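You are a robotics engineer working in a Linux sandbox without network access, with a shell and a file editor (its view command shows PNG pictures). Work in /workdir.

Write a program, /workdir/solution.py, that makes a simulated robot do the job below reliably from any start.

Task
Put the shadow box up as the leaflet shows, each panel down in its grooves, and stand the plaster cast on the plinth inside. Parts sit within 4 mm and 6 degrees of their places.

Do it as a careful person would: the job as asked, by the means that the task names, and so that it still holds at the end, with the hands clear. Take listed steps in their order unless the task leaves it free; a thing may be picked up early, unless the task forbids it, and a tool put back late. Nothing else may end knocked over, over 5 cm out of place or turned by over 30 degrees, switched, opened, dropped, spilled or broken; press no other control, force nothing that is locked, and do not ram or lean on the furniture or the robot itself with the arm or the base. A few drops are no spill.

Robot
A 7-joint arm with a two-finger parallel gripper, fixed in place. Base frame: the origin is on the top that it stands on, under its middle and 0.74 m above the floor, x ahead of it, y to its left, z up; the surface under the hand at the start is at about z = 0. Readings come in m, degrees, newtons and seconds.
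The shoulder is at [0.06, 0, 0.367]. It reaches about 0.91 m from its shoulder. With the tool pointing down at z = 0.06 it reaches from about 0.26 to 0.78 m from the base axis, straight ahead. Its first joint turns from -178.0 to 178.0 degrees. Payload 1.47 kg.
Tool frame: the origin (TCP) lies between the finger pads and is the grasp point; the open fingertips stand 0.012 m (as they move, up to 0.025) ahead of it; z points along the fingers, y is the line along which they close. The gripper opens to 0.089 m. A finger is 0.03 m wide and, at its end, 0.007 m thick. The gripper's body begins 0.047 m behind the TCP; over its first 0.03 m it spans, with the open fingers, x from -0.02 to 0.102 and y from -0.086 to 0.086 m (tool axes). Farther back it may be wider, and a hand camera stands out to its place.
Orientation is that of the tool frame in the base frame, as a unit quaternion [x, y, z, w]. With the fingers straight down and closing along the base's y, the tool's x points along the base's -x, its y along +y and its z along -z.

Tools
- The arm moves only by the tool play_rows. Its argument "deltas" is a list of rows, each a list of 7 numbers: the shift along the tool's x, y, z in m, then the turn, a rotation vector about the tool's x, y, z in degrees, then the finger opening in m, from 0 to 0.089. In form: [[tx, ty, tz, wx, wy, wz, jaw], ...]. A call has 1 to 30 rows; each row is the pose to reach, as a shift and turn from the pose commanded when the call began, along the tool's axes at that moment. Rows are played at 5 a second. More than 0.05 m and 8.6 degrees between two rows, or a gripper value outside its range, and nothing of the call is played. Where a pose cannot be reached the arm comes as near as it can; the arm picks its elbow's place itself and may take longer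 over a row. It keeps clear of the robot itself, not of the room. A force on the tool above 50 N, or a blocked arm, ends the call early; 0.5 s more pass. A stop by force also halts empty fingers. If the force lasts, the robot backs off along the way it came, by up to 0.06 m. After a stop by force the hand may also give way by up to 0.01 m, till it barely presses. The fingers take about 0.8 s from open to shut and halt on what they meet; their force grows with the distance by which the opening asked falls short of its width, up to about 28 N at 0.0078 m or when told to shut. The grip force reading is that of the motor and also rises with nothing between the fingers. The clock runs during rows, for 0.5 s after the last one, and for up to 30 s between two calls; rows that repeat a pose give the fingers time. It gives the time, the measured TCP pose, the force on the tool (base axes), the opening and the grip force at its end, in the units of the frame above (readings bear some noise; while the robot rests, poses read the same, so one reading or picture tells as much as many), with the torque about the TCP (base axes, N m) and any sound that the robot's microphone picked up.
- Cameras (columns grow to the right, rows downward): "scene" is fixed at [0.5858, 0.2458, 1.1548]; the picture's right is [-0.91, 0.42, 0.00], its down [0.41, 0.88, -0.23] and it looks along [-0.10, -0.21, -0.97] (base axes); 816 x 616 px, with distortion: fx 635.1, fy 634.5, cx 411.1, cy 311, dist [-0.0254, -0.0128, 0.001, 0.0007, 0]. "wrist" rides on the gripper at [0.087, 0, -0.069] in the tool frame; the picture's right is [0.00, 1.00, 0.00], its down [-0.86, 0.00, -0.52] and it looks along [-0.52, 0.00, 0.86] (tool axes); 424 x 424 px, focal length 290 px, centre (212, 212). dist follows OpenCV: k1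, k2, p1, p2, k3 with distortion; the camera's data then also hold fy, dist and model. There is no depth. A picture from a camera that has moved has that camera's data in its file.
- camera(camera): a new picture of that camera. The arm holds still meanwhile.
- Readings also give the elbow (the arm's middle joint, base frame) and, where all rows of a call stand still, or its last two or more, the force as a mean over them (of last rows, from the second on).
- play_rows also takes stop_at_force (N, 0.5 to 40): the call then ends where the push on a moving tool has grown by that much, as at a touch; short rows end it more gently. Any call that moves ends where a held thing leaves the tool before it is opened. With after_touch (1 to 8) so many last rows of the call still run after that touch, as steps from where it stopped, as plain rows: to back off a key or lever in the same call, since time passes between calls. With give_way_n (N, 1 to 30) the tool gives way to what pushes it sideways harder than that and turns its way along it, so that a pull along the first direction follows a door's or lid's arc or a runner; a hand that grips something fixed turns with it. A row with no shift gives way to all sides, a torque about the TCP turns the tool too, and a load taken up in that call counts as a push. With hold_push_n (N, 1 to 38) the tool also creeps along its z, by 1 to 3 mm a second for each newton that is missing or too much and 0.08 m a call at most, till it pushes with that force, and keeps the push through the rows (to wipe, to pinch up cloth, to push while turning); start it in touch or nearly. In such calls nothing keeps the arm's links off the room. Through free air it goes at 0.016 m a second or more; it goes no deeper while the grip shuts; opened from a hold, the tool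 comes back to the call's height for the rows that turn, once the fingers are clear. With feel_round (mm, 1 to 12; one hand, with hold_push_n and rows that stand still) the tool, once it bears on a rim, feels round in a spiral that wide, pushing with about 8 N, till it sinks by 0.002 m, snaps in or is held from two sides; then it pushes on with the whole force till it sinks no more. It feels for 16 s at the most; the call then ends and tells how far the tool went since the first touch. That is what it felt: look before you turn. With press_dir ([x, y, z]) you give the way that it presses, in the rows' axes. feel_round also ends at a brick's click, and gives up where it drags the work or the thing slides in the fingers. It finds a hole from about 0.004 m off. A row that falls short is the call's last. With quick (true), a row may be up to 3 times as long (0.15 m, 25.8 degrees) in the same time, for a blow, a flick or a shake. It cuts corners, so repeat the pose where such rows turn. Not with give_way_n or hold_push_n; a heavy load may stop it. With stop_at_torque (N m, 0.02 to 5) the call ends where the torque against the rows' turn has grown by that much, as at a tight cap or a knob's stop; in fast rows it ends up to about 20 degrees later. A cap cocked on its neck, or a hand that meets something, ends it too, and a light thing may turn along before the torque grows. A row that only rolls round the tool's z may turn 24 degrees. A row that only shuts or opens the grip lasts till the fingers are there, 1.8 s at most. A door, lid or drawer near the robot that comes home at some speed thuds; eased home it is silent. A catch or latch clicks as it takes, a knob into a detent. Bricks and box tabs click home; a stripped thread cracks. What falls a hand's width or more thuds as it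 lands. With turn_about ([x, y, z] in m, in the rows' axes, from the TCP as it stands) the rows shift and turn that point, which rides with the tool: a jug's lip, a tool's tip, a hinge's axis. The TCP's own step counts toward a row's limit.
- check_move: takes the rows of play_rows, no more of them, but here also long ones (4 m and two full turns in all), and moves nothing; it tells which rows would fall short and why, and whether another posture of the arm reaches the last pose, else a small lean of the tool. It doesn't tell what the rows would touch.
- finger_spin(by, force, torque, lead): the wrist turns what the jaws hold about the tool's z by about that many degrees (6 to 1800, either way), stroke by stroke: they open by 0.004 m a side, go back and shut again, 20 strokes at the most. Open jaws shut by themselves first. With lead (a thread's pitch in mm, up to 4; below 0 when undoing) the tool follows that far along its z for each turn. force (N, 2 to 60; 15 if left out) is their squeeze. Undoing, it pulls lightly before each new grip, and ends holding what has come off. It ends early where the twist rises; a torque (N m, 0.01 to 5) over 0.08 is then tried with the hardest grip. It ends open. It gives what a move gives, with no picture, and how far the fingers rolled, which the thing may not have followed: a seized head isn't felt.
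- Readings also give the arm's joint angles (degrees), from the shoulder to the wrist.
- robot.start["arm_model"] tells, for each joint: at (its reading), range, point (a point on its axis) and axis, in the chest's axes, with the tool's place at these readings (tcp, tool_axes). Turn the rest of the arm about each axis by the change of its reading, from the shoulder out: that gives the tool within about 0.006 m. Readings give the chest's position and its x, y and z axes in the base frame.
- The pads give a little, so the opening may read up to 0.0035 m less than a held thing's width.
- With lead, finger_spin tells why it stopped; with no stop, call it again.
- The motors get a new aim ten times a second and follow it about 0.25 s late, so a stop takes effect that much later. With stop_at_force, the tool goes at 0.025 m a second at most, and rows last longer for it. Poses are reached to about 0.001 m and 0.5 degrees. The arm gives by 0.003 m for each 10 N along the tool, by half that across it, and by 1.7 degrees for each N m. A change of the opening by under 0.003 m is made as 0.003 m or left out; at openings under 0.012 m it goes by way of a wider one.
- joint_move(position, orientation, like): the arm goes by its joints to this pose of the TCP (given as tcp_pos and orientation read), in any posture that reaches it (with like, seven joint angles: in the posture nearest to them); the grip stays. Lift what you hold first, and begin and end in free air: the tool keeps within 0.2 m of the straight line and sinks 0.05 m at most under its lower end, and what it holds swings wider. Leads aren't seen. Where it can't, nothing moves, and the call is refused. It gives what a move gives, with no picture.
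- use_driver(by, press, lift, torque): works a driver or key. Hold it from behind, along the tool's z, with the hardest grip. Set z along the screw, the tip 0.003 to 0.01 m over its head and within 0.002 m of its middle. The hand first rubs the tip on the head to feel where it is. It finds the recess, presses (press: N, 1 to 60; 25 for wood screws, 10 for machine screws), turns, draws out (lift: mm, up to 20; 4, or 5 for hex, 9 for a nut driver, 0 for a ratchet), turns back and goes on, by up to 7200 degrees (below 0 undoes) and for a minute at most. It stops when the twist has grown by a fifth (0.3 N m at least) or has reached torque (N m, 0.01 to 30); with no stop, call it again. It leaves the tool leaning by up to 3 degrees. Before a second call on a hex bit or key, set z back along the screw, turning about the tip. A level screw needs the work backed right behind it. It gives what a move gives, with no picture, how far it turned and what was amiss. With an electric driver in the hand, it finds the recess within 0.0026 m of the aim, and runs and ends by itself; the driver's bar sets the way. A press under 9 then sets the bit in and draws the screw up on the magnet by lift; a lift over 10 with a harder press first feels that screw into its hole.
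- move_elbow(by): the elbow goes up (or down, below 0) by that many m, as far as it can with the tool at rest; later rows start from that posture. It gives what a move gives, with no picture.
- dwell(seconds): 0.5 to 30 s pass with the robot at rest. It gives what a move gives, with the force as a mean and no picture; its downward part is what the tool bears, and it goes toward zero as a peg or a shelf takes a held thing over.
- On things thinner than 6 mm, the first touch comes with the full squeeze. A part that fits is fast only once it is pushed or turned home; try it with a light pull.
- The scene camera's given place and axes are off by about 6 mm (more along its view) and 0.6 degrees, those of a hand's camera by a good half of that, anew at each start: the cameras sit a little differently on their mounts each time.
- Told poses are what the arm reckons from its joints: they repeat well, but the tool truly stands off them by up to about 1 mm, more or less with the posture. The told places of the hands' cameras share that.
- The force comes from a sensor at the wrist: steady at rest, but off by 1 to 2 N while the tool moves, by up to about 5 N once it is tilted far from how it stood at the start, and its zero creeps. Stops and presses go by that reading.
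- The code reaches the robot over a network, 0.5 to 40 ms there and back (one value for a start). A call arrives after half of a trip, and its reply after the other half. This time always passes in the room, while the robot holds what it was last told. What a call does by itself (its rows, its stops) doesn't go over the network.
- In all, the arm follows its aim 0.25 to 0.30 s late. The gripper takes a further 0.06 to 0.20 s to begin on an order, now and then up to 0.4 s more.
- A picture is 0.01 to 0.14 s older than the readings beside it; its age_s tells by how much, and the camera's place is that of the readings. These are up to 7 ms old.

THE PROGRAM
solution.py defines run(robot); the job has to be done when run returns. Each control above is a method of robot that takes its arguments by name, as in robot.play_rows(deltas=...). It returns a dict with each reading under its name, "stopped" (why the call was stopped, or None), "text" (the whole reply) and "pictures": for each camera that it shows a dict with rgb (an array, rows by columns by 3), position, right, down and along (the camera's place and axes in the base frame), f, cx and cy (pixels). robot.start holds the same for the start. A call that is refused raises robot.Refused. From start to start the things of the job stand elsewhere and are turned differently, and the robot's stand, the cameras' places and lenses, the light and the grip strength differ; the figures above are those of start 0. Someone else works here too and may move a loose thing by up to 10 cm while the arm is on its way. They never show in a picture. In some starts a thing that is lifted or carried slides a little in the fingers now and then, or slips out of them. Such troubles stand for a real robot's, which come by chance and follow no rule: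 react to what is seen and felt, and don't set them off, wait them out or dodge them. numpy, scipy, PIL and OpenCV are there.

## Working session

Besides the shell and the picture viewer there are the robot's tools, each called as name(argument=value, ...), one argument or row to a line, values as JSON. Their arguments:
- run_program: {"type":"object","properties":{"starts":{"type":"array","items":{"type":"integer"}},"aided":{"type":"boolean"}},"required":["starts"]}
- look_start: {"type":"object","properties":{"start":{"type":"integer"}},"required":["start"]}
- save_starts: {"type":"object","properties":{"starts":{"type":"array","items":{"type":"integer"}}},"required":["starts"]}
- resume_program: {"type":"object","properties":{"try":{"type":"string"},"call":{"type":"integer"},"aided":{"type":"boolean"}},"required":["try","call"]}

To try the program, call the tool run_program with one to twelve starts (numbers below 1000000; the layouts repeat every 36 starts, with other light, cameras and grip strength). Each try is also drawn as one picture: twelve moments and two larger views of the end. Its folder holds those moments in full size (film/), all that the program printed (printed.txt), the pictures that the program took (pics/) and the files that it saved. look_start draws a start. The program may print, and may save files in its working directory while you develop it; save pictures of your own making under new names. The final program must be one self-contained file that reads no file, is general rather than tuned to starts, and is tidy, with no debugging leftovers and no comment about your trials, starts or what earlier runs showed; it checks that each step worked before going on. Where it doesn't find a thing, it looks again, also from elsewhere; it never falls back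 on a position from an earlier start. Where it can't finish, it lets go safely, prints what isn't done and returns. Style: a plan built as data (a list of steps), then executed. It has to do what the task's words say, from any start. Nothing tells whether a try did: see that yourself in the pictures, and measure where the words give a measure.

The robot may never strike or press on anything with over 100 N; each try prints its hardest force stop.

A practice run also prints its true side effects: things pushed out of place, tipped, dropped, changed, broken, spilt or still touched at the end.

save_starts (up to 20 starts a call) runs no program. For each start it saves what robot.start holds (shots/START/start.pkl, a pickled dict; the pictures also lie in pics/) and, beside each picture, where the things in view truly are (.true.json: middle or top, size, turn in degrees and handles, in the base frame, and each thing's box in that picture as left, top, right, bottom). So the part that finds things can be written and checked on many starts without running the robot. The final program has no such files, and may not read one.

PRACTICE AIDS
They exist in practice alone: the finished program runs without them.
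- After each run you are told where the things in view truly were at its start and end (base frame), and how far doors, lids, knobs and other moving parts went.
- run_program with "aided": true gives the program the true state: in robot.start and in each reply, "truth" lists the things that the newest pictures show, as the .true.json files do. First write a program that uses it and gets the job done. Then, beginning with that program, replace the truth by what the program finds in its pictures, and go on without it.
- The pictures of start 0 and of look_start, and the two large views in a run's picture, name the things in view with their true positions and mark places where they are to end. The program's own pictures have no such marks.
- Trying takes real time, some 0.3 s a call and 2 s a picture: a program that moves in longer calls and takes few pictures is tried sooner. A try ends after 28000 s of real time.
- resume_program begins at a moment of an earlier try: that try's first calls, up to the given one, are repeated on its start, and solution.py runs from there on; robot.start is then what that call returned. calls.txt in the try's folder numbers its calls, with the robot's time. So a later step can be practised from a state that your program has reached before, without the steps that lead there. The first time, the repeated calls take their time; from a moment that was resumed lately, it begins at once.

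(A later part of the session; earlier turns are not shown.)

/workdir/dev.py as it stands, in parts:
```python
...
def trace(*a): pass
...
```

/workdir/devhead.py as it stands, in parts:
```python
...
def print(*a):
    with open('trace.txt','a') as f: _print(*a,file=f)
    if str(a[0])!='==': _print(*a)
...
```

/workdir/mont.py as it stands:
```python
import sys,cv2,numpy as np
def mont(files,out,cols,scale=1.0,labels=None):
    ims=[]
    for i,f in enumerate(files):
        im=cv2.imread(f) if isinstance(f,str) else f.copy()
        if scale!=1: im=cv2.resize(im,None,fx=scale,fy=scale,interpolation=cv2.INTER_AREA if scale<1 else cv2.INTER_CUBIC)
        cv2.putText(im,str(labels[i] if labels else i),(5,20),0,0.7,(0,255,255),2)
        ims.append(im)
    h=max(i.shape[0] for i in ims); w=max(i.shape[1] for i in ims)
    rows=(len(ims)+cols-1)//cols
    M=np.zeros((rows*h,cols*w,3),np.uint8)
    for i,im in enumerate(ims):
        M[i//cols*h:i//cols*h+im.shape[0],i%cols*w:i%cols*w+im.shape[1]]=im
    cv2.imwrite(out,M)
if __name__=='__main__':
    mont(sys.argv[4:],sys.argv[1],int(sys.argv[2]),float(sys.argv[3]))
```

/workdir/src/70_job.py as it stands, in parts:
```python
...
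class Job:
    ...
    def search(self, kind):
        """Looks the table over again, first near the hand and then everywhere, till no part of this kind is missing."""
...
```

```bash
cd /workdir && cat src/25_kit.py src/35_finder.py
```

```text
# ---------------------------------------------------------------- the kit

SOCKET_X, SOCKET_Y = 110, 72
FLOOR_TOP, BOARD_TOP = 18 * MM, 6 * MM
POST_LENGTH, TENON, PIN = 150, 14, 20
PANEL_HEIGHT = 149
PIVOT_Y = -12


def floor_shape():
    """Origin in the middle of the top face; the front is towards -y."""
    shape = Shape().prism(rectangle(256, 180), -18, 0).ring(0, PIVOT_Y, 9, 2.9)
    for x, y in rectangle(2 * SOCKET_X, 2 * SOCKET_Y):
        shape.loop(rectangle(15, 15, x, y), 0)
    return shape


def post_shape(corner):
    """Origin at the foot of the pin; one groove faces -y and a corner post's second one +x."""
    w, g, d = 11.9, 2.75, 6
    outline = [(w, w), (-w, w), (-w, -w), (-g, -w), (-g, -d), (g, -d), (g, -w), (w, -w)]
    if corner:
        outline += [(w, -g), (d, -g), (d, g), (w, g)]
    shape = Shape().prism(outline, -POST_LENGTH, 0).ring(0, 0, PIN, 1.9)
    return shape.box((-2.5, 2.5), (-2.5, 2.5), (0, PIN - 0.5)).prism(rectangle(14, 14), -POST_LENGTH - TENON, -POST_LENGTH)


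def panel_shape(length):
    """Origin in the middle of the top edge."""
    wide, narrow = rectangle(length, 4), rectangle(length - 6, 2.6)
    shape = Shape().prism(wide, 4 - PANEL_HEIGHT, -4)
    return shape.taper(wide, -4, narrow, 0).taper(wide, 4 - PANEL_HEIGHT, narrow, -PANEL_HEIGHT)


def plate_shape(length, width, thickness, hole_x, hole_y):
    """Origin in the middle of the top face."""
    shape = Shape().prism(rectangle(length, width), -thickness, 0)
    return shape.ring(hole_x, hole_y, 0, 3.6).ring(-hole_x, hole_y, 0, 3.6)


def plinth_shape():
    """Origin in the middle of the top."""
    return Shape().turned([(-21.4, 29), (-1, 29)]).ring(0, 0, -1, 29).ring(0, 0, -21.2, 29).ring(0, 0, 0, 16.6)


def cast_shape():
    """Origin in the middle of the mouth."""
    profile = [(0, 16), (7.3, 16), (14.5, 6.6), (19.4, 14), (23.6, 17.5), (25.6, 19), (41.2, 22.9), (53, 22.15), (59, 19.1),
               (68.2, 10.9), (75.8, 10), (88, 15), (91, 15)]
    shape = Shape().turned([(z - 91, radius) for z, radius in profile])
    return shape.ring(0, 0, 0, 15).ring(0, 0, 0, 10.9).ring(0, 0, -83.7, 16).ring(0, 0, -91, 16)


class Kind:
    """A sort of thing: how it looks, how it may stand or lie, how it is held and how it goes into its place.

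    colour gives the ranges of redness, blueness and lightness against the room's grey.
    rests are the ways in which it is laid out and falls those in which it may land, each as
    (height of its lowest point in mm, range of yaws, turn about its x, turn about its y).
    twins are the turns about its z that leave its outline the same, and turns those that leave it wholly the same.
    entry is how far it travels from first meeting its seat till it is home; gap is the fingers' room beside it."""

    def __init__(self, name, shape, colour=(), rests=(), falls=(), twins=(0,), turns=(0,), holds=(), entry=0, gap=8):
        self.name, self.shape, self.colour = name, shape, np.array(colour)
        self.holds, self.entry, self.gap = sorted(holds, key=lambda hold: hold.cost), entry * MM, gap * MM
        self.twins, self.turns = ([turn("z", degrees) for degrees in spins] for spins in (twins, turns))
        self.skin, self.creases = shape.skin(), shape.creases()
        outline = self.creases[0].astype(float)
        self.middle = (outline.min(0) + outline.max(0)) / 2
        self.core = self.middle + 0.6 * (outline[np.linspace(0, len(outline) - 1, 12).astype(int)] - self.middle)
        self.rests, self.falls = ([self._lying(*way) for way in ways] for ways in (rests, falls))

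    def _lying(self, base, yaws, about_x=0, about_y=0):
        frame = turn("x", about_x) @ turn("y", about_y) @ pose(-self.middle)
        return shift(z=base * MM - apply(frame, self.skin)[:, 2].min()) @ frame, yaws


class Hold:
    """A way to hold a part: the tool's pose on it, the width between the pads and how little it is liked.

    clear is how far the hand draws back till the fingers are clear of the part. With a hold that isn't direct,
    the part has to be put down and taken anew before it can go into its place."""

    def __init__(self, on_part, width, cost, clear=40, direct=True):
        self.on_part = self.way_in = self.raised = on_part
        self.width = self.span = width * MM
        self.cost, self.clear, self.direct = cost, max(clear, 40) * MM, direct


def holds(width, depth, yaws, leans=(0,), asides=(0,), backs=(0,), cost=0.0, direct=True):
    """Holds with the TCP depth mm under the part's origin, aside mm towards the camera and back mm less deep."""
    return [Hold(turn("z", yaw) @ hand_pose((aside * MM, 0, -depth * MM), 0, lean) @ shift(z=-back * MM), width,
                 cost + abs(lean) / 30 + (lean < 0) * 0.5 + abs(back - backs[0]) / 4 + abs(aside - asides[0]) / 25,
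                 min(depth - back + 32, 65), direct)
            for yaw in yaws for lean in leans for aside in asides for back in backs]


def plate_holds(width, thickness, leans, asides):
    """Holds on a fallen rail or roof that reach just down to its underside."""
    found = []
    for lean in leans:
        back = fingertip(width * MM) / MM - (thickness / 2 - 0.7 - 16 * abs(np.sin(lean * DEG))) / np.cos(lean * DEG)
        found += holds(width, thickness / 2, ENDS, (lean,), asides, (back,), cost=8, direct=False)
    return found


def edge_holds(edge, length, height, cost):
    """Holds on one edge of a fallen panel. Where the hand can't lie in the panel's plane, it comes in tipped
    about the edge, with one finger under it, and then raises the panel about its far edge."""
    found = []
    asides, leans, depths = np.linspace(-1, 1, 7) * (length / 2 - 18), (0, 30, -30, 55, -55), (20, 5, -5, -13)
    for yaw, aside, lean, depth, tipped in itertools.product(ENDS, asides, leans, depths, (0, 20, -20, 33, -33, 45, -45)):
        on_edge = turn("z", yaw) @ hand_pose((aside * MM, 0, -depth * MM), 0, lean)
        covered = depth + 25 * np.cos(lean * DEG) + 16 * abs(np.sin(lean * DEG))
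        dislike = cost + abs(aside) / 80 + abs(lean) / 30 + (20 - depth) ** 2 / 300 + abs(tipped) / 20
        hold = Hold(edge @ on_edge, 4, dislike, 65, direct=False)
        across = covered * np.tan(tipped * DEG) * MM
        hold.span += abs(across)
        hold.way_in = edge @ turn("x", tipped) @ shift(y=-across / 2) @ on_edge
        hold.raised = edge @ shift(z=-height * MM) @ turn("x", tipped) @ shift(z=height * MM) @ on_edge
        found.append(hold)
    return found


ROUND, SQUARE, ENDS = range(0, 360, 15), range(0, 360, 90), (0, 180)
LEANS = range(12, 90, 10)
LIGHT_WOOD = (0.12, 0.4), (-0.45, -0.15), (-0.8, 0.5)
DARK_WOOD = (0.08, 0.5), (-0.3, -0.01), (-1.9, -0.15)
WHITE = (-0.06, 0.2), (-0.08, 0.06), (-1.1, 1.0)


def post_kind(name, corner, colour):
    ways = holds(24, 20, SQUARE, (0, 12, 22, 30))
    for leans, cost in (((-45, 60, -60), 3), ((45,), 5)):
        ways += holds(24, 30, SQUARE, leans, backs=(16, 20, 24, 28), cost=cost)
    for depth in (80, 50, 110):
        ways += holds(24, depth, SQUARE, (90, -90), backs=(15, 19), cost=9, direct=False)
    for depth, lean in itertools.product((80, 50, 110, 15, 138), (90, 70, 110, 50, 130)):
        back = fingertip(24 * MM) / MM - (9 - 16 * abs(np.cos(lean * DEG))) / np.sin(lean * DEG)
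        ways += holds(24, depth, SQUARE, (lean, -lean), backs=(back,), cost=12 - lean / 30 + abs(lean - 90) / 20 + 3, direct=False)
    falls = [(0, 180, 90), (6, 180, 90), (18, 180, 90)] + [(4, 360, lean) for lean in LEANS]
    return Kind(name, post_shape(corner), colour, [(7, 90)], falls, twins=SQUARE, entry=TENON, holds=ways)


def side_edge(length, side):
    """The frame of a panel's upright edge, set like the panel's own frame on its top edge."""
    return shift(side * length / 2 * MM, 0, -PANEL_HEIGHT / 2 * MM) @ turn("y", side * 90)


def panel_kind(name, length, colour):
    falls = [(2, 180, 90), (18, 180, 90), (24, 180)] + [(4, 360, lean, side) for lean in LEANS for side in (0, 90)]
    ways = holds(4, 30, ENDS, asides=length / 2 - np.array([55, 40, 25])) + edge_holds(np.eye(4), length, PANEL_HEIGHT, 9)
    ways += [hold for side in (1, -1) for hold in edge_holds(side_edge(length, side), PANEL_HEIGHT, length, 10)]
    return Kind(name, panel_shape(length), colour, [(8, 180)], falls, turns=ENDS, entry=POST_LENGTH, gap=12, holds=ways)


def cast_holds():
    """Holds on the belly and the mouth; a cast that lies in a tight spot may also be taken askew or by its foot."""
    ways = holds(45.5, 38, ROUND) + holds(30, 3, ROUND, cost=2)
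    ways += holds(45, 45, ENDS, (40, 50, 60, -30, -40, -50), backs=(0, 5, 10, 14))
    for width, depth, cost in ((45.5, 42, 4), (30, 3, 6)):
        ways += holds(width, depth, ROUND, (0, 12, -12, 25, -25, 40, -40), backs=(0, 12), cost=cost)
    sideways = [side * lean for lean in (90, 70, 110, 125, 140) for side in (1, -1)]
    for roll, cost in ((0, 9), (25, 11), (-25, 11), (40, 13), (-40, 13)):
        for width, depth, extra in ((45, 45, 0), (32, 87, 3)):
            ways += holds(width, depth, np.add(ENDS, roll), sideways, backs=(5, 10, 14, 18), cost=cost + extra, direct=False)
    return ways


def plate_falls():
    return [(2, 180), (18, 180), (176, 180), (4, 180, 90)] + [(6, 360, 0, lean) for lean in LEANS]


STAND = Kind("robot's stand", Shape().box((-145, 142), (-125, 215), (0, 75)).box((-60, 110), (-55, 55), (0, 400)))
RACK = Kind("rack", Shape().box((-118, 118), (-16, 16), (6, 21)))
HOLDER = Kind("holder", Shape().box((-8, 8), (-13, 13), (6, 28)))
BLOCK = Kind("block", Shape().box((-4, 4), (-18, 18), (6, 13)))
BOARD = Kind("parts board", Shape().box((-130, 130), (-155, 155), (0, 6)), ((-0.6, -0.12), (0.1, 0.5), (-2.0, 0.5)))
LEAFLET = Kind("leaflet", Shape().prism(rectangle(420, 2), -297, 0), ((-0.08, 0.05), (-0.08, 0.06), (0.05, 1.0)),
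               [(5, 360, 30)])
FLOOR = Kind("stage floor", floor_shape(), ((-0.05, 0.03), (0.035, 0.14), (-0.7, 0.05)), [(0, 180)], twins=ENDS)
CORNER_POST = post_kind("corner post", True, DARK_WOOD)
END_POST = post_kind("end post", False, LIGHT_WOOD)
PLINTH = Kind("plinth", plinth_shape(), ((0.08, 0.45), (-0.3, 0.0), (-1.5, -0.15)), [(4, 1)], [(22, 1), (4, 180, 90)],
              turns=ROUND, entry=8,
              holds=holds(58, -2, ROUND, backs=(0, 3)) + holds(58, 11, ROUND, (15, 30, 45), backs=(15, 19), cost=1))
CAST = Kind("cast", cast_shape(), WHITE, [(5, 1), (2, 360, 90)], [(18, 1), (36, 1), (18, 360, 90)], turns=ROUND, entry=6,
            holds=cast_holds())
BACK_PANEL = panel_kind("back panel", 206, ((-0.14, 0.06), (-0.14, 0.1), (-3.0, -0.95)))
RED_PANEL = panel_kind("red panel", 130, ((0.4, 1.5), (-0.25, 0.25), (-3.0, 0.0)))
WHITE_PANEL = panel_kind("white panel", 130, WHITE)
RAIL = Kind("tie rail", plate_shape(168, 24, 10, SOCKET_Y, 0), ((0.12, 0.35), (-0.4, -0.15), (-0.4, 0.6)),
            [(4, 180)], plate_falls(), turns=ENDS, entry=PIN, gap=6,
            holds=holds(24, -17, ENDS, asides=(0, 15, -15, 30, -30, 45, -45, 60, -60), backs=(0, 2, 4))
            + plate_holds(24, 10, (0, 25, -25, 45, -45, 60), (0, 40, -40, 62, -62, 74, -74)))
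ROOF = Kind("roof shade", plate_shape(244, 56, 6, SOCKET_X, 16), ((-0.05, 0.03), (0.02, 0.1), (-1.2, -0.35)),
            [(14, 180)], plate_falls(), twins=ENDS, entry=PIN - 10,
            holds=holds(56, -11, ENDS, asides=(25, 0), backs=(0, 3, 6, 8))
            + plate_holds(56, 6, (0, 25, -25), (0, 45, -45, 70, -70, 95, -95)))
PANELS = RED_PANEL, BACK_PANEL, WHITE_PANEL
POSTS = END_POST, CORNER_POST
WOODEN = *POSTS, RAIL, PLINTH, RACK, HOLDER, BLOCK
KIT = [*PANELS, END_POST, END_POST, CORNER_POST, CORNER_POST, ROOF, RAIL, RAIL, PLINTH, CAST]


class Step:
    """One part to be fitted; its place is given in the floor's frame, in mm and degrees."""

    def __init__(self, name, kind, x, y, z, yaw):
        self.name, self.kind, self.place = name, kind, upright(np.array([x, y, z]) * MM, yaw)


PLAN = [
    Step("back left post", CORNER_POST, -SOCKET_X, SOCKET_Y, POST_LENGTH, 0),
    Step("back right post", CORNER_POST, SOCKET_X, SOCKET_Y, POST_LENGTH, -90),
    Step("front left post", END_POST, -SOCKET_X, -SOCKET_Y, POST_LENGTH, 180),
    Step("front right post", END_POST, SOCKET_X, -SOCKET_Y, POST_LENGTH, 180),
    Step("plinth", PLINTH, 0, PIVOT_Y, 22, 0),
    Step("plaster cast", CAST, 0, PIVOT_Y, 22 - 6 + 91, 0),
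    Step("back panel", BACK_PANEL, 0, SOCKET_Y, PANEL_HEIGHT, 0),
    Step("red panel", RED_PANEL, -SOCKET_X, 0, PANEL_HEIGHT, 90),
    Step("white panel", WHITE_PANEL, SOCKET_X, 0, PANEL_HEIGHT, 90),
    Step("left tie rail", RAIL, -SOCKET_X, 0, POST_LENGTH + 10, 90),
    Step("right tie rail", RAIL, SOCKET_X, 0, POST_LENGTH + 10, 90),
    Step("roof shade", ROOF, 0, SOCKET_Y - 16, POST_LENGTH + 16, 0),
]


# ---------------------------------------------------------------- finding things

DIRECTIONS = 16


def tint(image):
    """Redness, blueness and lightness of each pixel."""
    red, green, blue = np.log(cv2.GaussianBlur(image, (0, 0), 0.7) + 6).transpose(2, 0, 1)
    return np.dstack([red - green, blue - green, (red + green + blue) / 3])


class Scan:
    """A view made ready for searching: its colours, its edges by direction and the depth of what is known."""

    def __init__(self, view, grey):
        self.view, self.tint = view, tint(view.image) - grey
        across, down = gradient(view.image, 0.7)
        steep, angle = (across ** 2 + down ** 2) ** 2, np.arctan2(down, across)
        self.contrast = [steep / (steep + 3.5 ** 4) * np.cos(angle - np.float32(2 * np.pi * k / DIRECTIONS)) ** 8
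                         for k in range(DIRECTIONS // 2)]
        columns, rows = np.meshgrid(*(np.arange(1, size, 3) for size in view.size))
        self.rays = np.dstack([(np.dstack([columns, rows]) - view.centre) / view.focal, np.ones(rows.shape)])
        self.depth, self.owner = np.full(rows.shape, np.inf, np.float32), np.full(rows.shape, None)
        self.cover(STAND.shape, np.eye(4), 6 * MM)
        self.cover(finger_shape(view.opening), view.tool, 2 * MM)
        self.cover(view.hand, view.tool, 0.0)

    def cover(self, shape, frame, grow=1.5 * MM):
        camera = inv(frame) @ self.view.camera
        depth = shape.entry(camera[:3, 3], self.rays.reshape(-1, 3) @ camera[:3, :3].T, grow)
        depth = np.where(depth > 0, depth, np.inf).reshape(self.depth.shape)
        self.owner[depth < self.depth] = shape
        self.depth = np.minimum(self.depth, depth)

    def prepare(self, kind):
        """Marks the edges that have the kind's colour on their inner side, but for those of known look-alikes."""
        low, high = kind.colour.T.astype(np.float32)
        beyond = np.maximum(low - self.tint, self.tint - high) / np.float32([0.04, 0.04, 0.2])
        known = np.any([self.owner == other.shape for other in (kind, LEAFLET, STAND, *(WOODEN if kind in WOODEN else ()))], 0)
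        self.colour = np.clip(1 - beyond.max(2), 0, 1) * cv2.resize(np.float32(~known), tuple(self.view.size))
        self.outlines = []
        for k in range(DIRECTIONS):
            way = np.array([np.cos(2 * np.pi * k / DIRECTIONS), np.sin(2 * np.pi * k / DIRECTIONS)])
            inner = [cv2.warpAffine(self.colour, np.c_[np.eye(2), way * reach], tuple(self.view.size)) for reach in (1, 3)]
            self.outlines.append(self.contrast[k % (DIRECTIONS // 2)] * np.maximum(*inner))

    def widen(self, metres, distance):
        """Lets edges count from about this far off."""
        radius = int(np.clip(round(metres * self.view.focal / distance), 1, 10))
        disc = cv2.getStructuringElement(cv2.MORPH_ELLIPSE, (2 * radius + 1,) * 2)
        self.maps = np.array([cv2.GaussianBlur(cv2.dilate(outline, disc), (0, 0), radius / 2) for outline in self.outlines])

    def pixels(self, points):
        """Row and column of points given in the camera's frame, and whether nothing known hides them."""
        pixels = self.view.focal * points[:, :2] / np.maximum(points[:, 2:], 0.01) + (self.view.centre + 0.5).astype(np.float32)
        columns, rows = np.clip(pixels, 0, self.view.size - 2).astype(np.int32).T
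        inside = (columns > 0) & (rows > 0) & (columns < self.view.size[0] - 2) & (rows < self.view.size[1] - 2)
        return rows, columns, inside & (points[:, 2] < self.depth[rows // 3, columns // 3])

    def coloured(self, points):
        """1 where points have the colour looked for, -1 where they haven't, 0 where they are hidden."""
        rows, columns, seen = self.pixels(apply(inv(self.view.camera), points))
        return seen * (2 * cv2.dilate(self.colour, np.ones((5, 5)))[rows, columns] - 1)

    def merit(self, kind, frames):
        """For each pose, the share of the kind's outline that is seen, less a part of that which is missing."""
        middles, runs, firsts, seconds = kind.creases
        seen = (inv(self.view.camera) @ frames).astype(np.float32)
        axes, places = seen[:, :3, :3], seen[:, :3, 3]
        eyes = -np.einsum("nji,nj->ni", axes, places)
        facing = eyes @ firsts.T > (middles * firsts).sum(1)
        which, piece = np.nonzero(facing != (eyes @ seconds.T > (middles * seconds).sum(1)))
        points, runs = ((axes.reshape(-1, 3) @ local.T).reshape(len(axes), 3, -1)[which, :, piece] for local in (middles, runs))
        points += places[which]
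        outward = np.cross(points, runs)[:, :2] * np.where(facing[which, piece], 1, -1).astype(np.float32)[:, None]
        lengths = np.hypot(*outward.T) / np.maximum(points[:, 2], 0.01) ** 2
        direction = np.rint(np.arctan2(outward[:, 1], outward[:, 0]) * (DIRECTIONS / 2 / np.pi)).astype(np.int32) % DIRECTIONS
        rows, columns, visible = self.pixels(points)
        gains = lengths * visible * (self.maps[direction, rows, columns] - 0.25)
        return np.bincount(which, gains, len(frames)) / (np.bincount(which, lengths, len(frames)) + 1e-9)


class Finder:
    """Searches a set of views for things, taking account of what the known ones hide."""

    def __init__(self, views, grey, solids):
        self.views, self.scans, self.solids = views, [Scan(view, grey) for view in views], []
        self.random = np.random.default_rng(0)
        for solid in solids:
            self.add(solid)

    def add(self, solid):
        self.solids.append(solid)
        for scan in self.scans:
            scan.cover(*solid)

    def merits(self, kind, frames, blur):
        total = np.zeros(len(frames))
        middles = frames[:, :3] @ np.r_[kind.middle, 1]
        for scan in self.scans:
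            near = np.nonzero(scan.view.in_frame(scan.view.project(middles), -60))[0]
            if len(near):
                scan.widen(blur, np.median(np.linalg.norm(middles[near] - scan.view.camera[:3, 3], axis=1)))
                for chunk in np.array_split(near, len(near) // 8000 + 1):
                    total[chunk] += np.maximum(scan.merit(kind, frames[chunk]), -0.1)
        return total

    def guesses(self, kind, rests, spots):
        """Poses at the spots where the thing's middle would have its colour."""
        found = []
        for lying, yaws in rests:
            places = np.c_[spots, np.full(len(spots), apply(lying, kind.middle)[2])]
            votes = np.array([scan.coloured(places) for scan in self.scans])
            places = spots[np.maximum(votes, 0).sum(0) + 0.4 * np.minimum(votes, 0).sum(0) > 0.3]
            for yaw in range(0, yaws, 9):
                frames = np.repeat([turn("z", yaw) @ lying], len(places), 0)
                frames[:, :2, 3] += places
                found.append(frames)
        return np.concatenate(found)

    def jitter(self, kind, frames, count, leeway):
        steps = self.random.normal(size=(len(frames) * count, 6)) * leeway
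        steps[::count] = 0
        frames = np.repeat(frames, count, 0)
        middles = frames[:, :3] @ np.r_[kind.middle, 1]
        frames[:, :3, :3] = Rotation.from_rotvec(steps[:, 3:]).as_matrix() @ frames[:, :3, :3]
        frames[:, :3, 3] = middles + steps[:, :3] - frames[:, :3, :3] @ kind.middle
        return frames

    def free(self, kind, frames):
        """Which poses keep the thing out of the table and out of the known things."""
        points = (frames[:, None, :3] @ np.c_[kind.core, np.ones(len(kind.core))][..., None])[..., 0]
        inside = points[..., 2] < -2 * MM
        for shape, frame in self.solids:
            gaps = shape.distance(apply(inv(frame), points.reshape(-1, 3))).reshape(inside.shape)
            inside |= gaps < (-2 * MM if shape is FLOOR.shape else 1.5 * MM)
        return inside.mean(1) < 0.2

    def locate(self, kind, rests, spots, slack=0.6):
        """The likeliest pose of a thing of this kind, and its merit; slack widens the heights and tilts tried."""
        for scan in self.scans:
            scan.prepare(kind)
        frames = self.guesses(kind, rests, spots)
        leeway = spread((4, 4, 1.5 * slack), (1.5 * slack, 1.5 * slack, 4))
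        rounds = (7, 800, 16, 1), (4, 100, 60, 0.7), (2.5, 30, 100, 0.4), (1.5, 12, 100, 0.2), (1.5, 4, 1, 0)
        for blur, keep, count, scale in rounds:
            merits = self.merits(kind, frames, blur * MM)
            best = np.argsort(-merits)[:3000]
            best = best[self.free(kind, frames[best])]
            if not len(best):
                return None, 0.0
            cells = np.rint(frames[best, :2] @ np.r_[kind.middle, 1] / 0.02).astype(int) @ [1000, 1]
            best = best[np.tril(cells[:, None] == cells, -1).sum(1) < keep // 4][:keep]
            frames = self.jitter(kind, frames[best], count, leeway * scale)
        return frames[0], merits[best[0]]


def spots_near(centre, radius):
    """A grid of places on the table, within the arm's reach."""
    ticks = np.arange(-radius, radius, 0.01)
    spots = np.stack(np.meshgrid(ticks, ticks), -1).reshape(-1, 2)
    spots = spots[np.hypot(*spots.T) < radius] + centre[:2]
    return spots[np.hypot(*spots.T) < 0.92]
```

View /workdir/runs/066_start405/film.png

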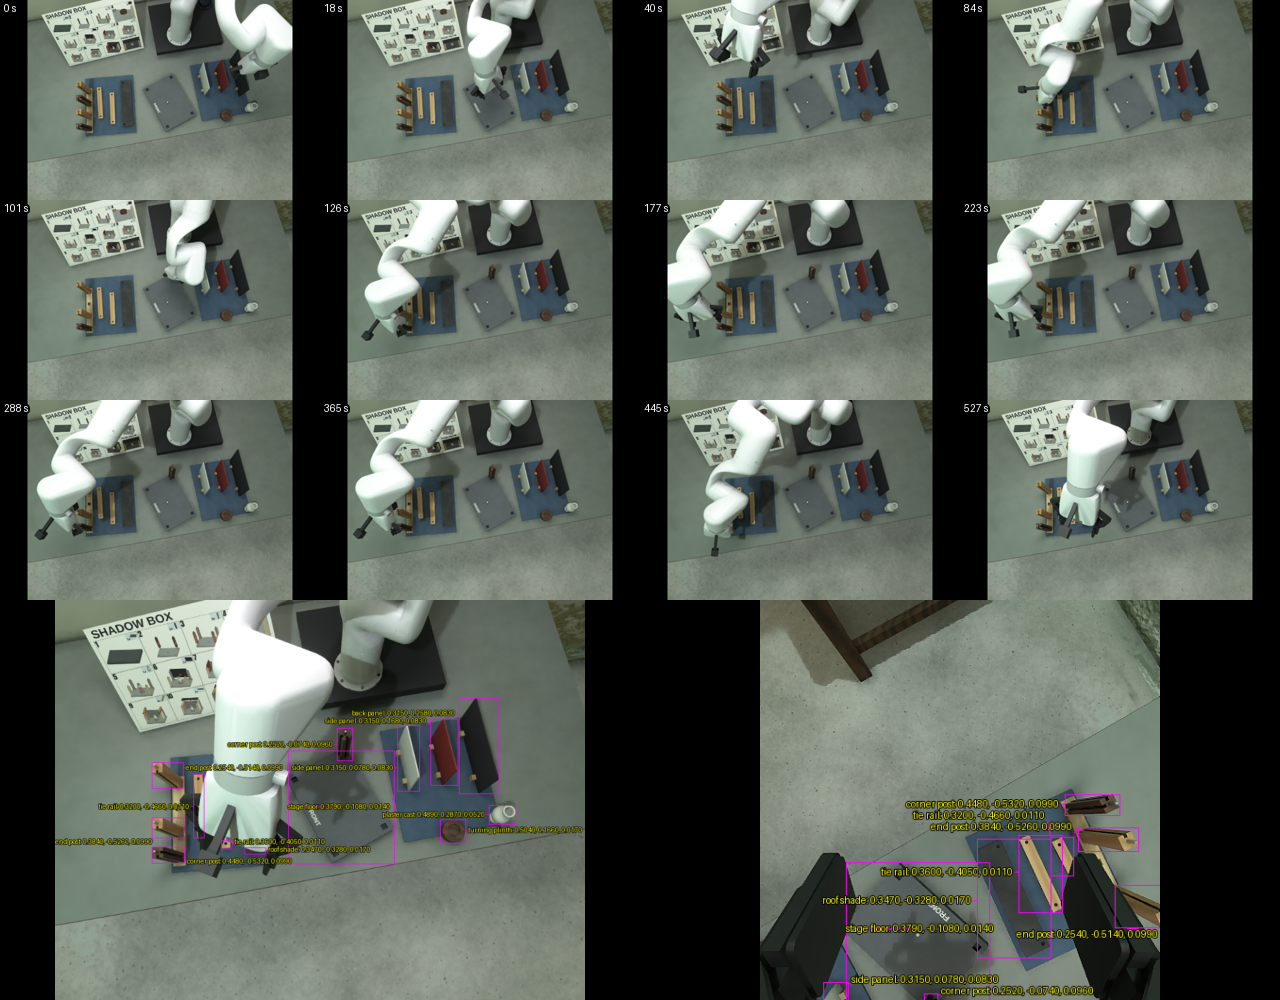

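```bash
cd /workdir && cat dev.py && cat > t19.py <<'E'
import glob,re,numpy as np
out=[]
for f in sorted(glob.glob('runs/0[456]*/trace.txt')):
    t=open(f).read()
    l=re.search(r'find: leaflet ([\d.]+) \[([^\]]*)\]',t); b=re.findall(r'board: \[([^\]]*)\]',t); fl=re.search(r'find: stage floor [\d.]+ \[([^\]]*)\]',t)
    if not l or len(b)<2: continue
    L=np.array(l[2].split(),float); B=[np.array(x.split(),float)[:2] for x in b[:2]]; F=np.array(fl[1].split(),float)[:2]
    u=B[0]-B[1]; u/=np.linalg.norm(u); n=np.array([-u[1],u[0]]); 
    if n@F>0: n=-n
    u=np.array([n[1],-n[0]]); m=(B[0]+B[1])/2
    out.append((int(f.split('start')[1].split('/')[0])%36,f[5:17],float(l[1]),round((L[:2]-m)@n),round((L[:2]-m)@u),round(L[5]-np.degrees(np.arctan2(n[1],n[0])))%360))
a=np.array([o[2:] for o in out]); print(len(a)); print(np.percentile(a,[0,2,10,50,90,98,100],axis=0))
for o in sorted(out,key=lambda o:o[3])[:8]: print(o)
for o in sorted(out,key=lambda o:o[2])[:12]: print(o)
E
python t19.py
```

```text
import glob,pickle,sys,os
exec(''.join(open(f).read() for f in sorted(glob.glob('/workdir/src/*.py'))))
from mont import mont
np.set_printoptions(precision=2,suppress=True,linewidth=160)
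def load(f,me,o=0.089):
    return View(pickle.load(open(f,'rb'))['pictures']['wrist'],o,me)
def show(T): 
    return '(%.2f %.2f %.2f | yaw %.2f tilt %.2f)'%(*(T[:3,3]*1000),heading(T[:3,0]),tilt(T))
def overlay(view,items,scale=2,others=(),crop=None,gamma=0.7):
    im=(255*(np.clip(view.image,0,255)[...,::-1]/255.)**gamma).astype(np.uint8)
    im=cv2.resize(im,None,fx=scale,fy=scale,interpolation=cv2.INTER_CUBIC)
    for sh,T in items:
        e=Edges(view,sh,T,[o for o in others if o[1] is not T],4.0)
        if not len(e.points): continue
        pk,m=e.match(np.zeros(len(e.points)),0.6)
        for p,mm in zip(e.pixels,m):
            cv2.circle(im,tuple(np.rint(((p+0.5)*scale-0.5)*8).astype(int)),6,(0,255,0) if mm>0.4 else (0,0,255),-1,cv2.LINE_AA,3)
    if crop is not None:
        x0,y0,x1,y1=[int(c*scale) for c in crop]; im=im[y0:y1,x0:x1]
    return im
def edge_report(views,shape,T,others=(),width=1.5):
    """mean miss per edge, in mm, along the outward directions of the shape frame"""
    out={}
    for v in views:
        e=Edges(v,shape,T,others,5.0)
        if not len(e.points): continue
        off,J=e.linearise(np.eye(4),T); pk,m=e.match(off,width)
        for i in range(len(m)):
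            if m[i]>0.3: out.setdefault(e.ids[i],[]).append((J[i,:3],pk[i]-off[i],e.local[i]))
    return out
def fit_dims(make,x0,views,T,leeway,others=(),widths=(2.5,1.5,1,0.7,0.6),sig=3.0):
    """make(x)->shape ; Gauss-Newton on dims (mm) and pose"""
    x=np.array(x0,float)
    for w in widths:
      for it in range(3):
        rows=[];ys=[];ws=[]
        sh=make(x); alts=[make(x+0.002*np.eye(len(x))[k]) for k in range(len(x))]
        for v in views:
            e=Edges(v,sh,T,others,max(4,round(3*w)))
            if not len(e.points): continue
            eye=apply(inv(T),v.camera[:3,3]); P=sh.edges(eye)[0]
            off,J=e.linearise(np.eye(4),T); pk,m=e.match(off,w)
            cols=[]
            for a in alts:
                Q=a.edges(eye)[0]; idx=cKDTree(Q).query(apply(inv(T),e.points))[1]; d=(Q[idx]-apply(inv(T),e.points))/0.002
                d[np.linalg.norm(d,axis=1)>0.003]=0
                cols.append((J[:,:3]*d).sum(1))
            rows.append(np.c_[J[:,:6],np.array(cols).T]); ys.append(pk-off); ws.append(m*e.weights/0.5)
        A=np.concatenate(rows);y=np.concatenate(ys);W=np.concatenate(ws)
        H=A.T@(A*W[:,None])+np.diag(np.r_[leeway,np.full(len(x),sig)]**-2.)
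        s=np.linalg.solve(H,A.T@(W*y)); T=T@twist(s); x=x+s[6:]
    return x,T,np.sqrt(np.diag(np.linalg.inv(H)))[6:]
U=spread((1,1,1),(1,1,1))
def loadv(f,me=None):
    d=pickle.load(open(f,'rb')); return View(d['pictures']['wrist'],d['opening'],d['me'] if me is None else me)
def trace(*a): pass
KN={k.name:k for k in (FLOOR,CORNER_POST,END_POST,PLINTH,CAST,BACK_PANEL,RED_PANEL,WHITE_PANEL,RAIL,ROOF,STAND,RACK,HOLDER,BLOCK,LEAFLET)}
def V(run,n,me=None):
    run="%03d_*"%run if isinstance(run,int) else "%03d_start%d"%run
    f=glob.glob(f'/workdir/runs/{run}/v{n:03d}.pkl')[0]
    d=pickle.load(open(f,'rb')); p=dict(d['pic']); p['rgb']=cv2.imdecode(p['png'],1)
    v=View(p,d['opening'],d['me'] if me is None else me); v.d=d
    v.parts=[(KN[n],(v.tool@d['in_hand'] if h else T),s,h) for n,T,s,h in d['parts']]
    return v
def dataset(run,s):
    me=pickle.load(open(f'/workdir/runs/{run:03d}_start{s}/me.pkl','rb'))
    return [V((run,s),n,me) for n in range(10)]
def true_parts(s):
    from tr import truth
    T=truth(s%36); out=[]
    back=[np.array(t['centre']) for t in T if t['name']=='back panel'][0]
    for t in T:
        c=np.array(t['centre'])
        k={'stage floor':FLOOR,'corner post':CORNER_POST,'end post':END_POST,'back panel':BACK_PANEL,'tie rail':RAIL,'roof shade':ROOF,'turning plinth':PLINTH,'plaster cast':CAST}.get(t['name'])
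        if t['name']=='side panel': k=RED_PANEL if np.linalg.norm(c-back)<0.13 else WHITE_PANEL
        if k is None: continue
        top=k.skin[:,2].max()+(0.009 if k is FLOOR else 0)
        out.append((k,upright(c,t['yaw'])@shift(z=t['size'][2]/2-top),t['tilt']))
    return out
SETS=[37,39,40,41,44,48,50,53,56,59,62,69]

def LOG(run):
    f=open(glob.glob('/workdir/runs/%03d_start%d/log.pkl'%run)[0],'rb'); out=[]
    while True:
        try: out.append(pickle.load(f))
        except EOFError: return out
def joint_dims(make,x0,groups,leeway,widths=(2.5,1.5,1.0,0.7,0.7),sig=1.0):
    """groups: [(views,T,others)], shared dims"""
    x=np.array(x0,float); Ts=[g[1] for g in groups]; n=len(x); G=len(groups)
    for w in widths:
      for it in range(2):
        H=np.diag(np.r_[np.tile(leeway,G),np.broadcast_to(sig,n)]**-2.); b=np.zeros(len(H)); b[6*G:]=-(x-x0)/np.broadcast_to(sig,n)**2
        sh=make(x); alts=[make(x+0.002*np.eye(n)[k]) for k in range(n)]; sh_=[]
        for g,(views,_,others) in enumerate(groups):
          T=Ts[g]; a_=b_=0
          for v in views:
            e=Edges(v,sh,T,others,max(4,round(3*w)))
            if not len(e.points): continue
            eye=apply(inv(T),v.camera[:3,3]); L=apply(inv(T),e.points)
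            off,J=e.linearise(np.eye(4),T); pk,m=e.match(off,w); a_+=(m*e.weights).sum(); b_+=e.weights.sum()
            A=np.zeros((len(off),len(H))); A[:,6*g:6*g+6]=J[:,:6]
            for k,a in enumerate(alts):
                Q=a.edges(eye)[0]; d=(Q[cKDTree(Q).query(L)[1]]-L)/0.002; d[np.linalg.norm(d,axis=1)>0.003]=0
                A[:,6*G+k]=(J[:,:3]*d).sum(1)
            W=m*e.weights/0.5; H+=A.T@(A*W[:,None]); b+=A.T@(W*(pk-off))
          sh_.append(a_/max(b_,1e-9))
        s=np.linalg.solve(H,b); x=x+s[6*G:]; Ts=[T@twist(s[6*g:6*g+6]) for g,T in enumerate(Ts)]
    return x,Ts,np.array(sh_)
def vnums(run,step,tag):
    t=open('/workdir/runs/%03d_start%d/trace.txt'%run).read().split('== '+step)[1].split('\n== ')[0]
    return sorted({int(l.split()[1][1:]) for l in t.split('\n') if ' '+tag+':' in l})
class _R: pass
def job_at(run,n):
    from tr import start
    r=_R(); r.start=start(0); v=V(run,n); j=Job(r); b=j.bench; b.parts=[]; b.fixtures=[]; b.grey=v.d['grey']; b.boards=v.d.get('boards',[]); j.arm.mount_error[:]=v.mount_error
    for k,T,s,h in v.parts:
        if k is FLOOR: b.floor.pose=T
        elif k is LEAFLET: b.leaflet.pose=T
        elif k in KIT: b.parts.append(Thing(k,T))
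        else: b.fixtures.append(Thing(k,T))
    for p in b.parts: b.judge(p)
    for k in set(KIT):
        b.parts+=[Thing(k) for _ in range(KIT.count(k)-sum(p.kind is k for p in b.parts))]
    return j,v
def lastv(run): return len(glob.glob('/workdir/runs/%03d_start%d/v*.pkl'%run))-1
116
[[   0.5439   -65.      -368.        75.     ]
 [   0.56067  356.      -297.7       76.     ]
 [   0.7024   370.      -287.5       80.     ]
 [   1.01725  403.      -230.        93.     ]
 [   1.22715  436.      -180.5      103.5    ]
 [   1.37932  448.8     -160.3      107.7    ]
 [   1.4516   453.      -148.       108.     ]]
(9, '066_start405', 0.6629, -65, -368, 94)
(30, '046_start282', 0.872, 355, -283, 93)
(19, '052_start343', 0.8071, 356, -224, 86)
(30, '063_start390', 0.8988, 356, -288, 91)
(30, '044_start246', 0.8979, 357, -286, 92)
(30, '053_start354', 0.8745, 357, -285, 92)
(30, '047_start318', 0.8948, 358, -283, 93)
(19, '060_start379', 0.7471, 360, -222, 86)
(10, '066_start406', 0.5439, 412, -224, 75)
(24, '047_start312', 0.5482, 418, -286, 95)
(10, '046_start262', 0.5568, 418, -224, 75)
(9, '056_start369', 0.5697, 423, -301, 99)
(9, '049_start333', 0.5828, 417, -297, 97)
(10, '057_start370', 0.6004, 419, -222, 76)
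(24, '052_start348', 0.629, 423, -287, 95)
(22, '052_start346', 0.6294, 380, -276, 98)
(9, '066_start405', 0.6629, -65, -368, 94)
(16, '060_start376', 0.6724, 446, -231, 85)
(16, '051_start340', 0.6924, 446, -226, 85)
(22, '061_start382', 0.7004, 378, -277, 99)
```

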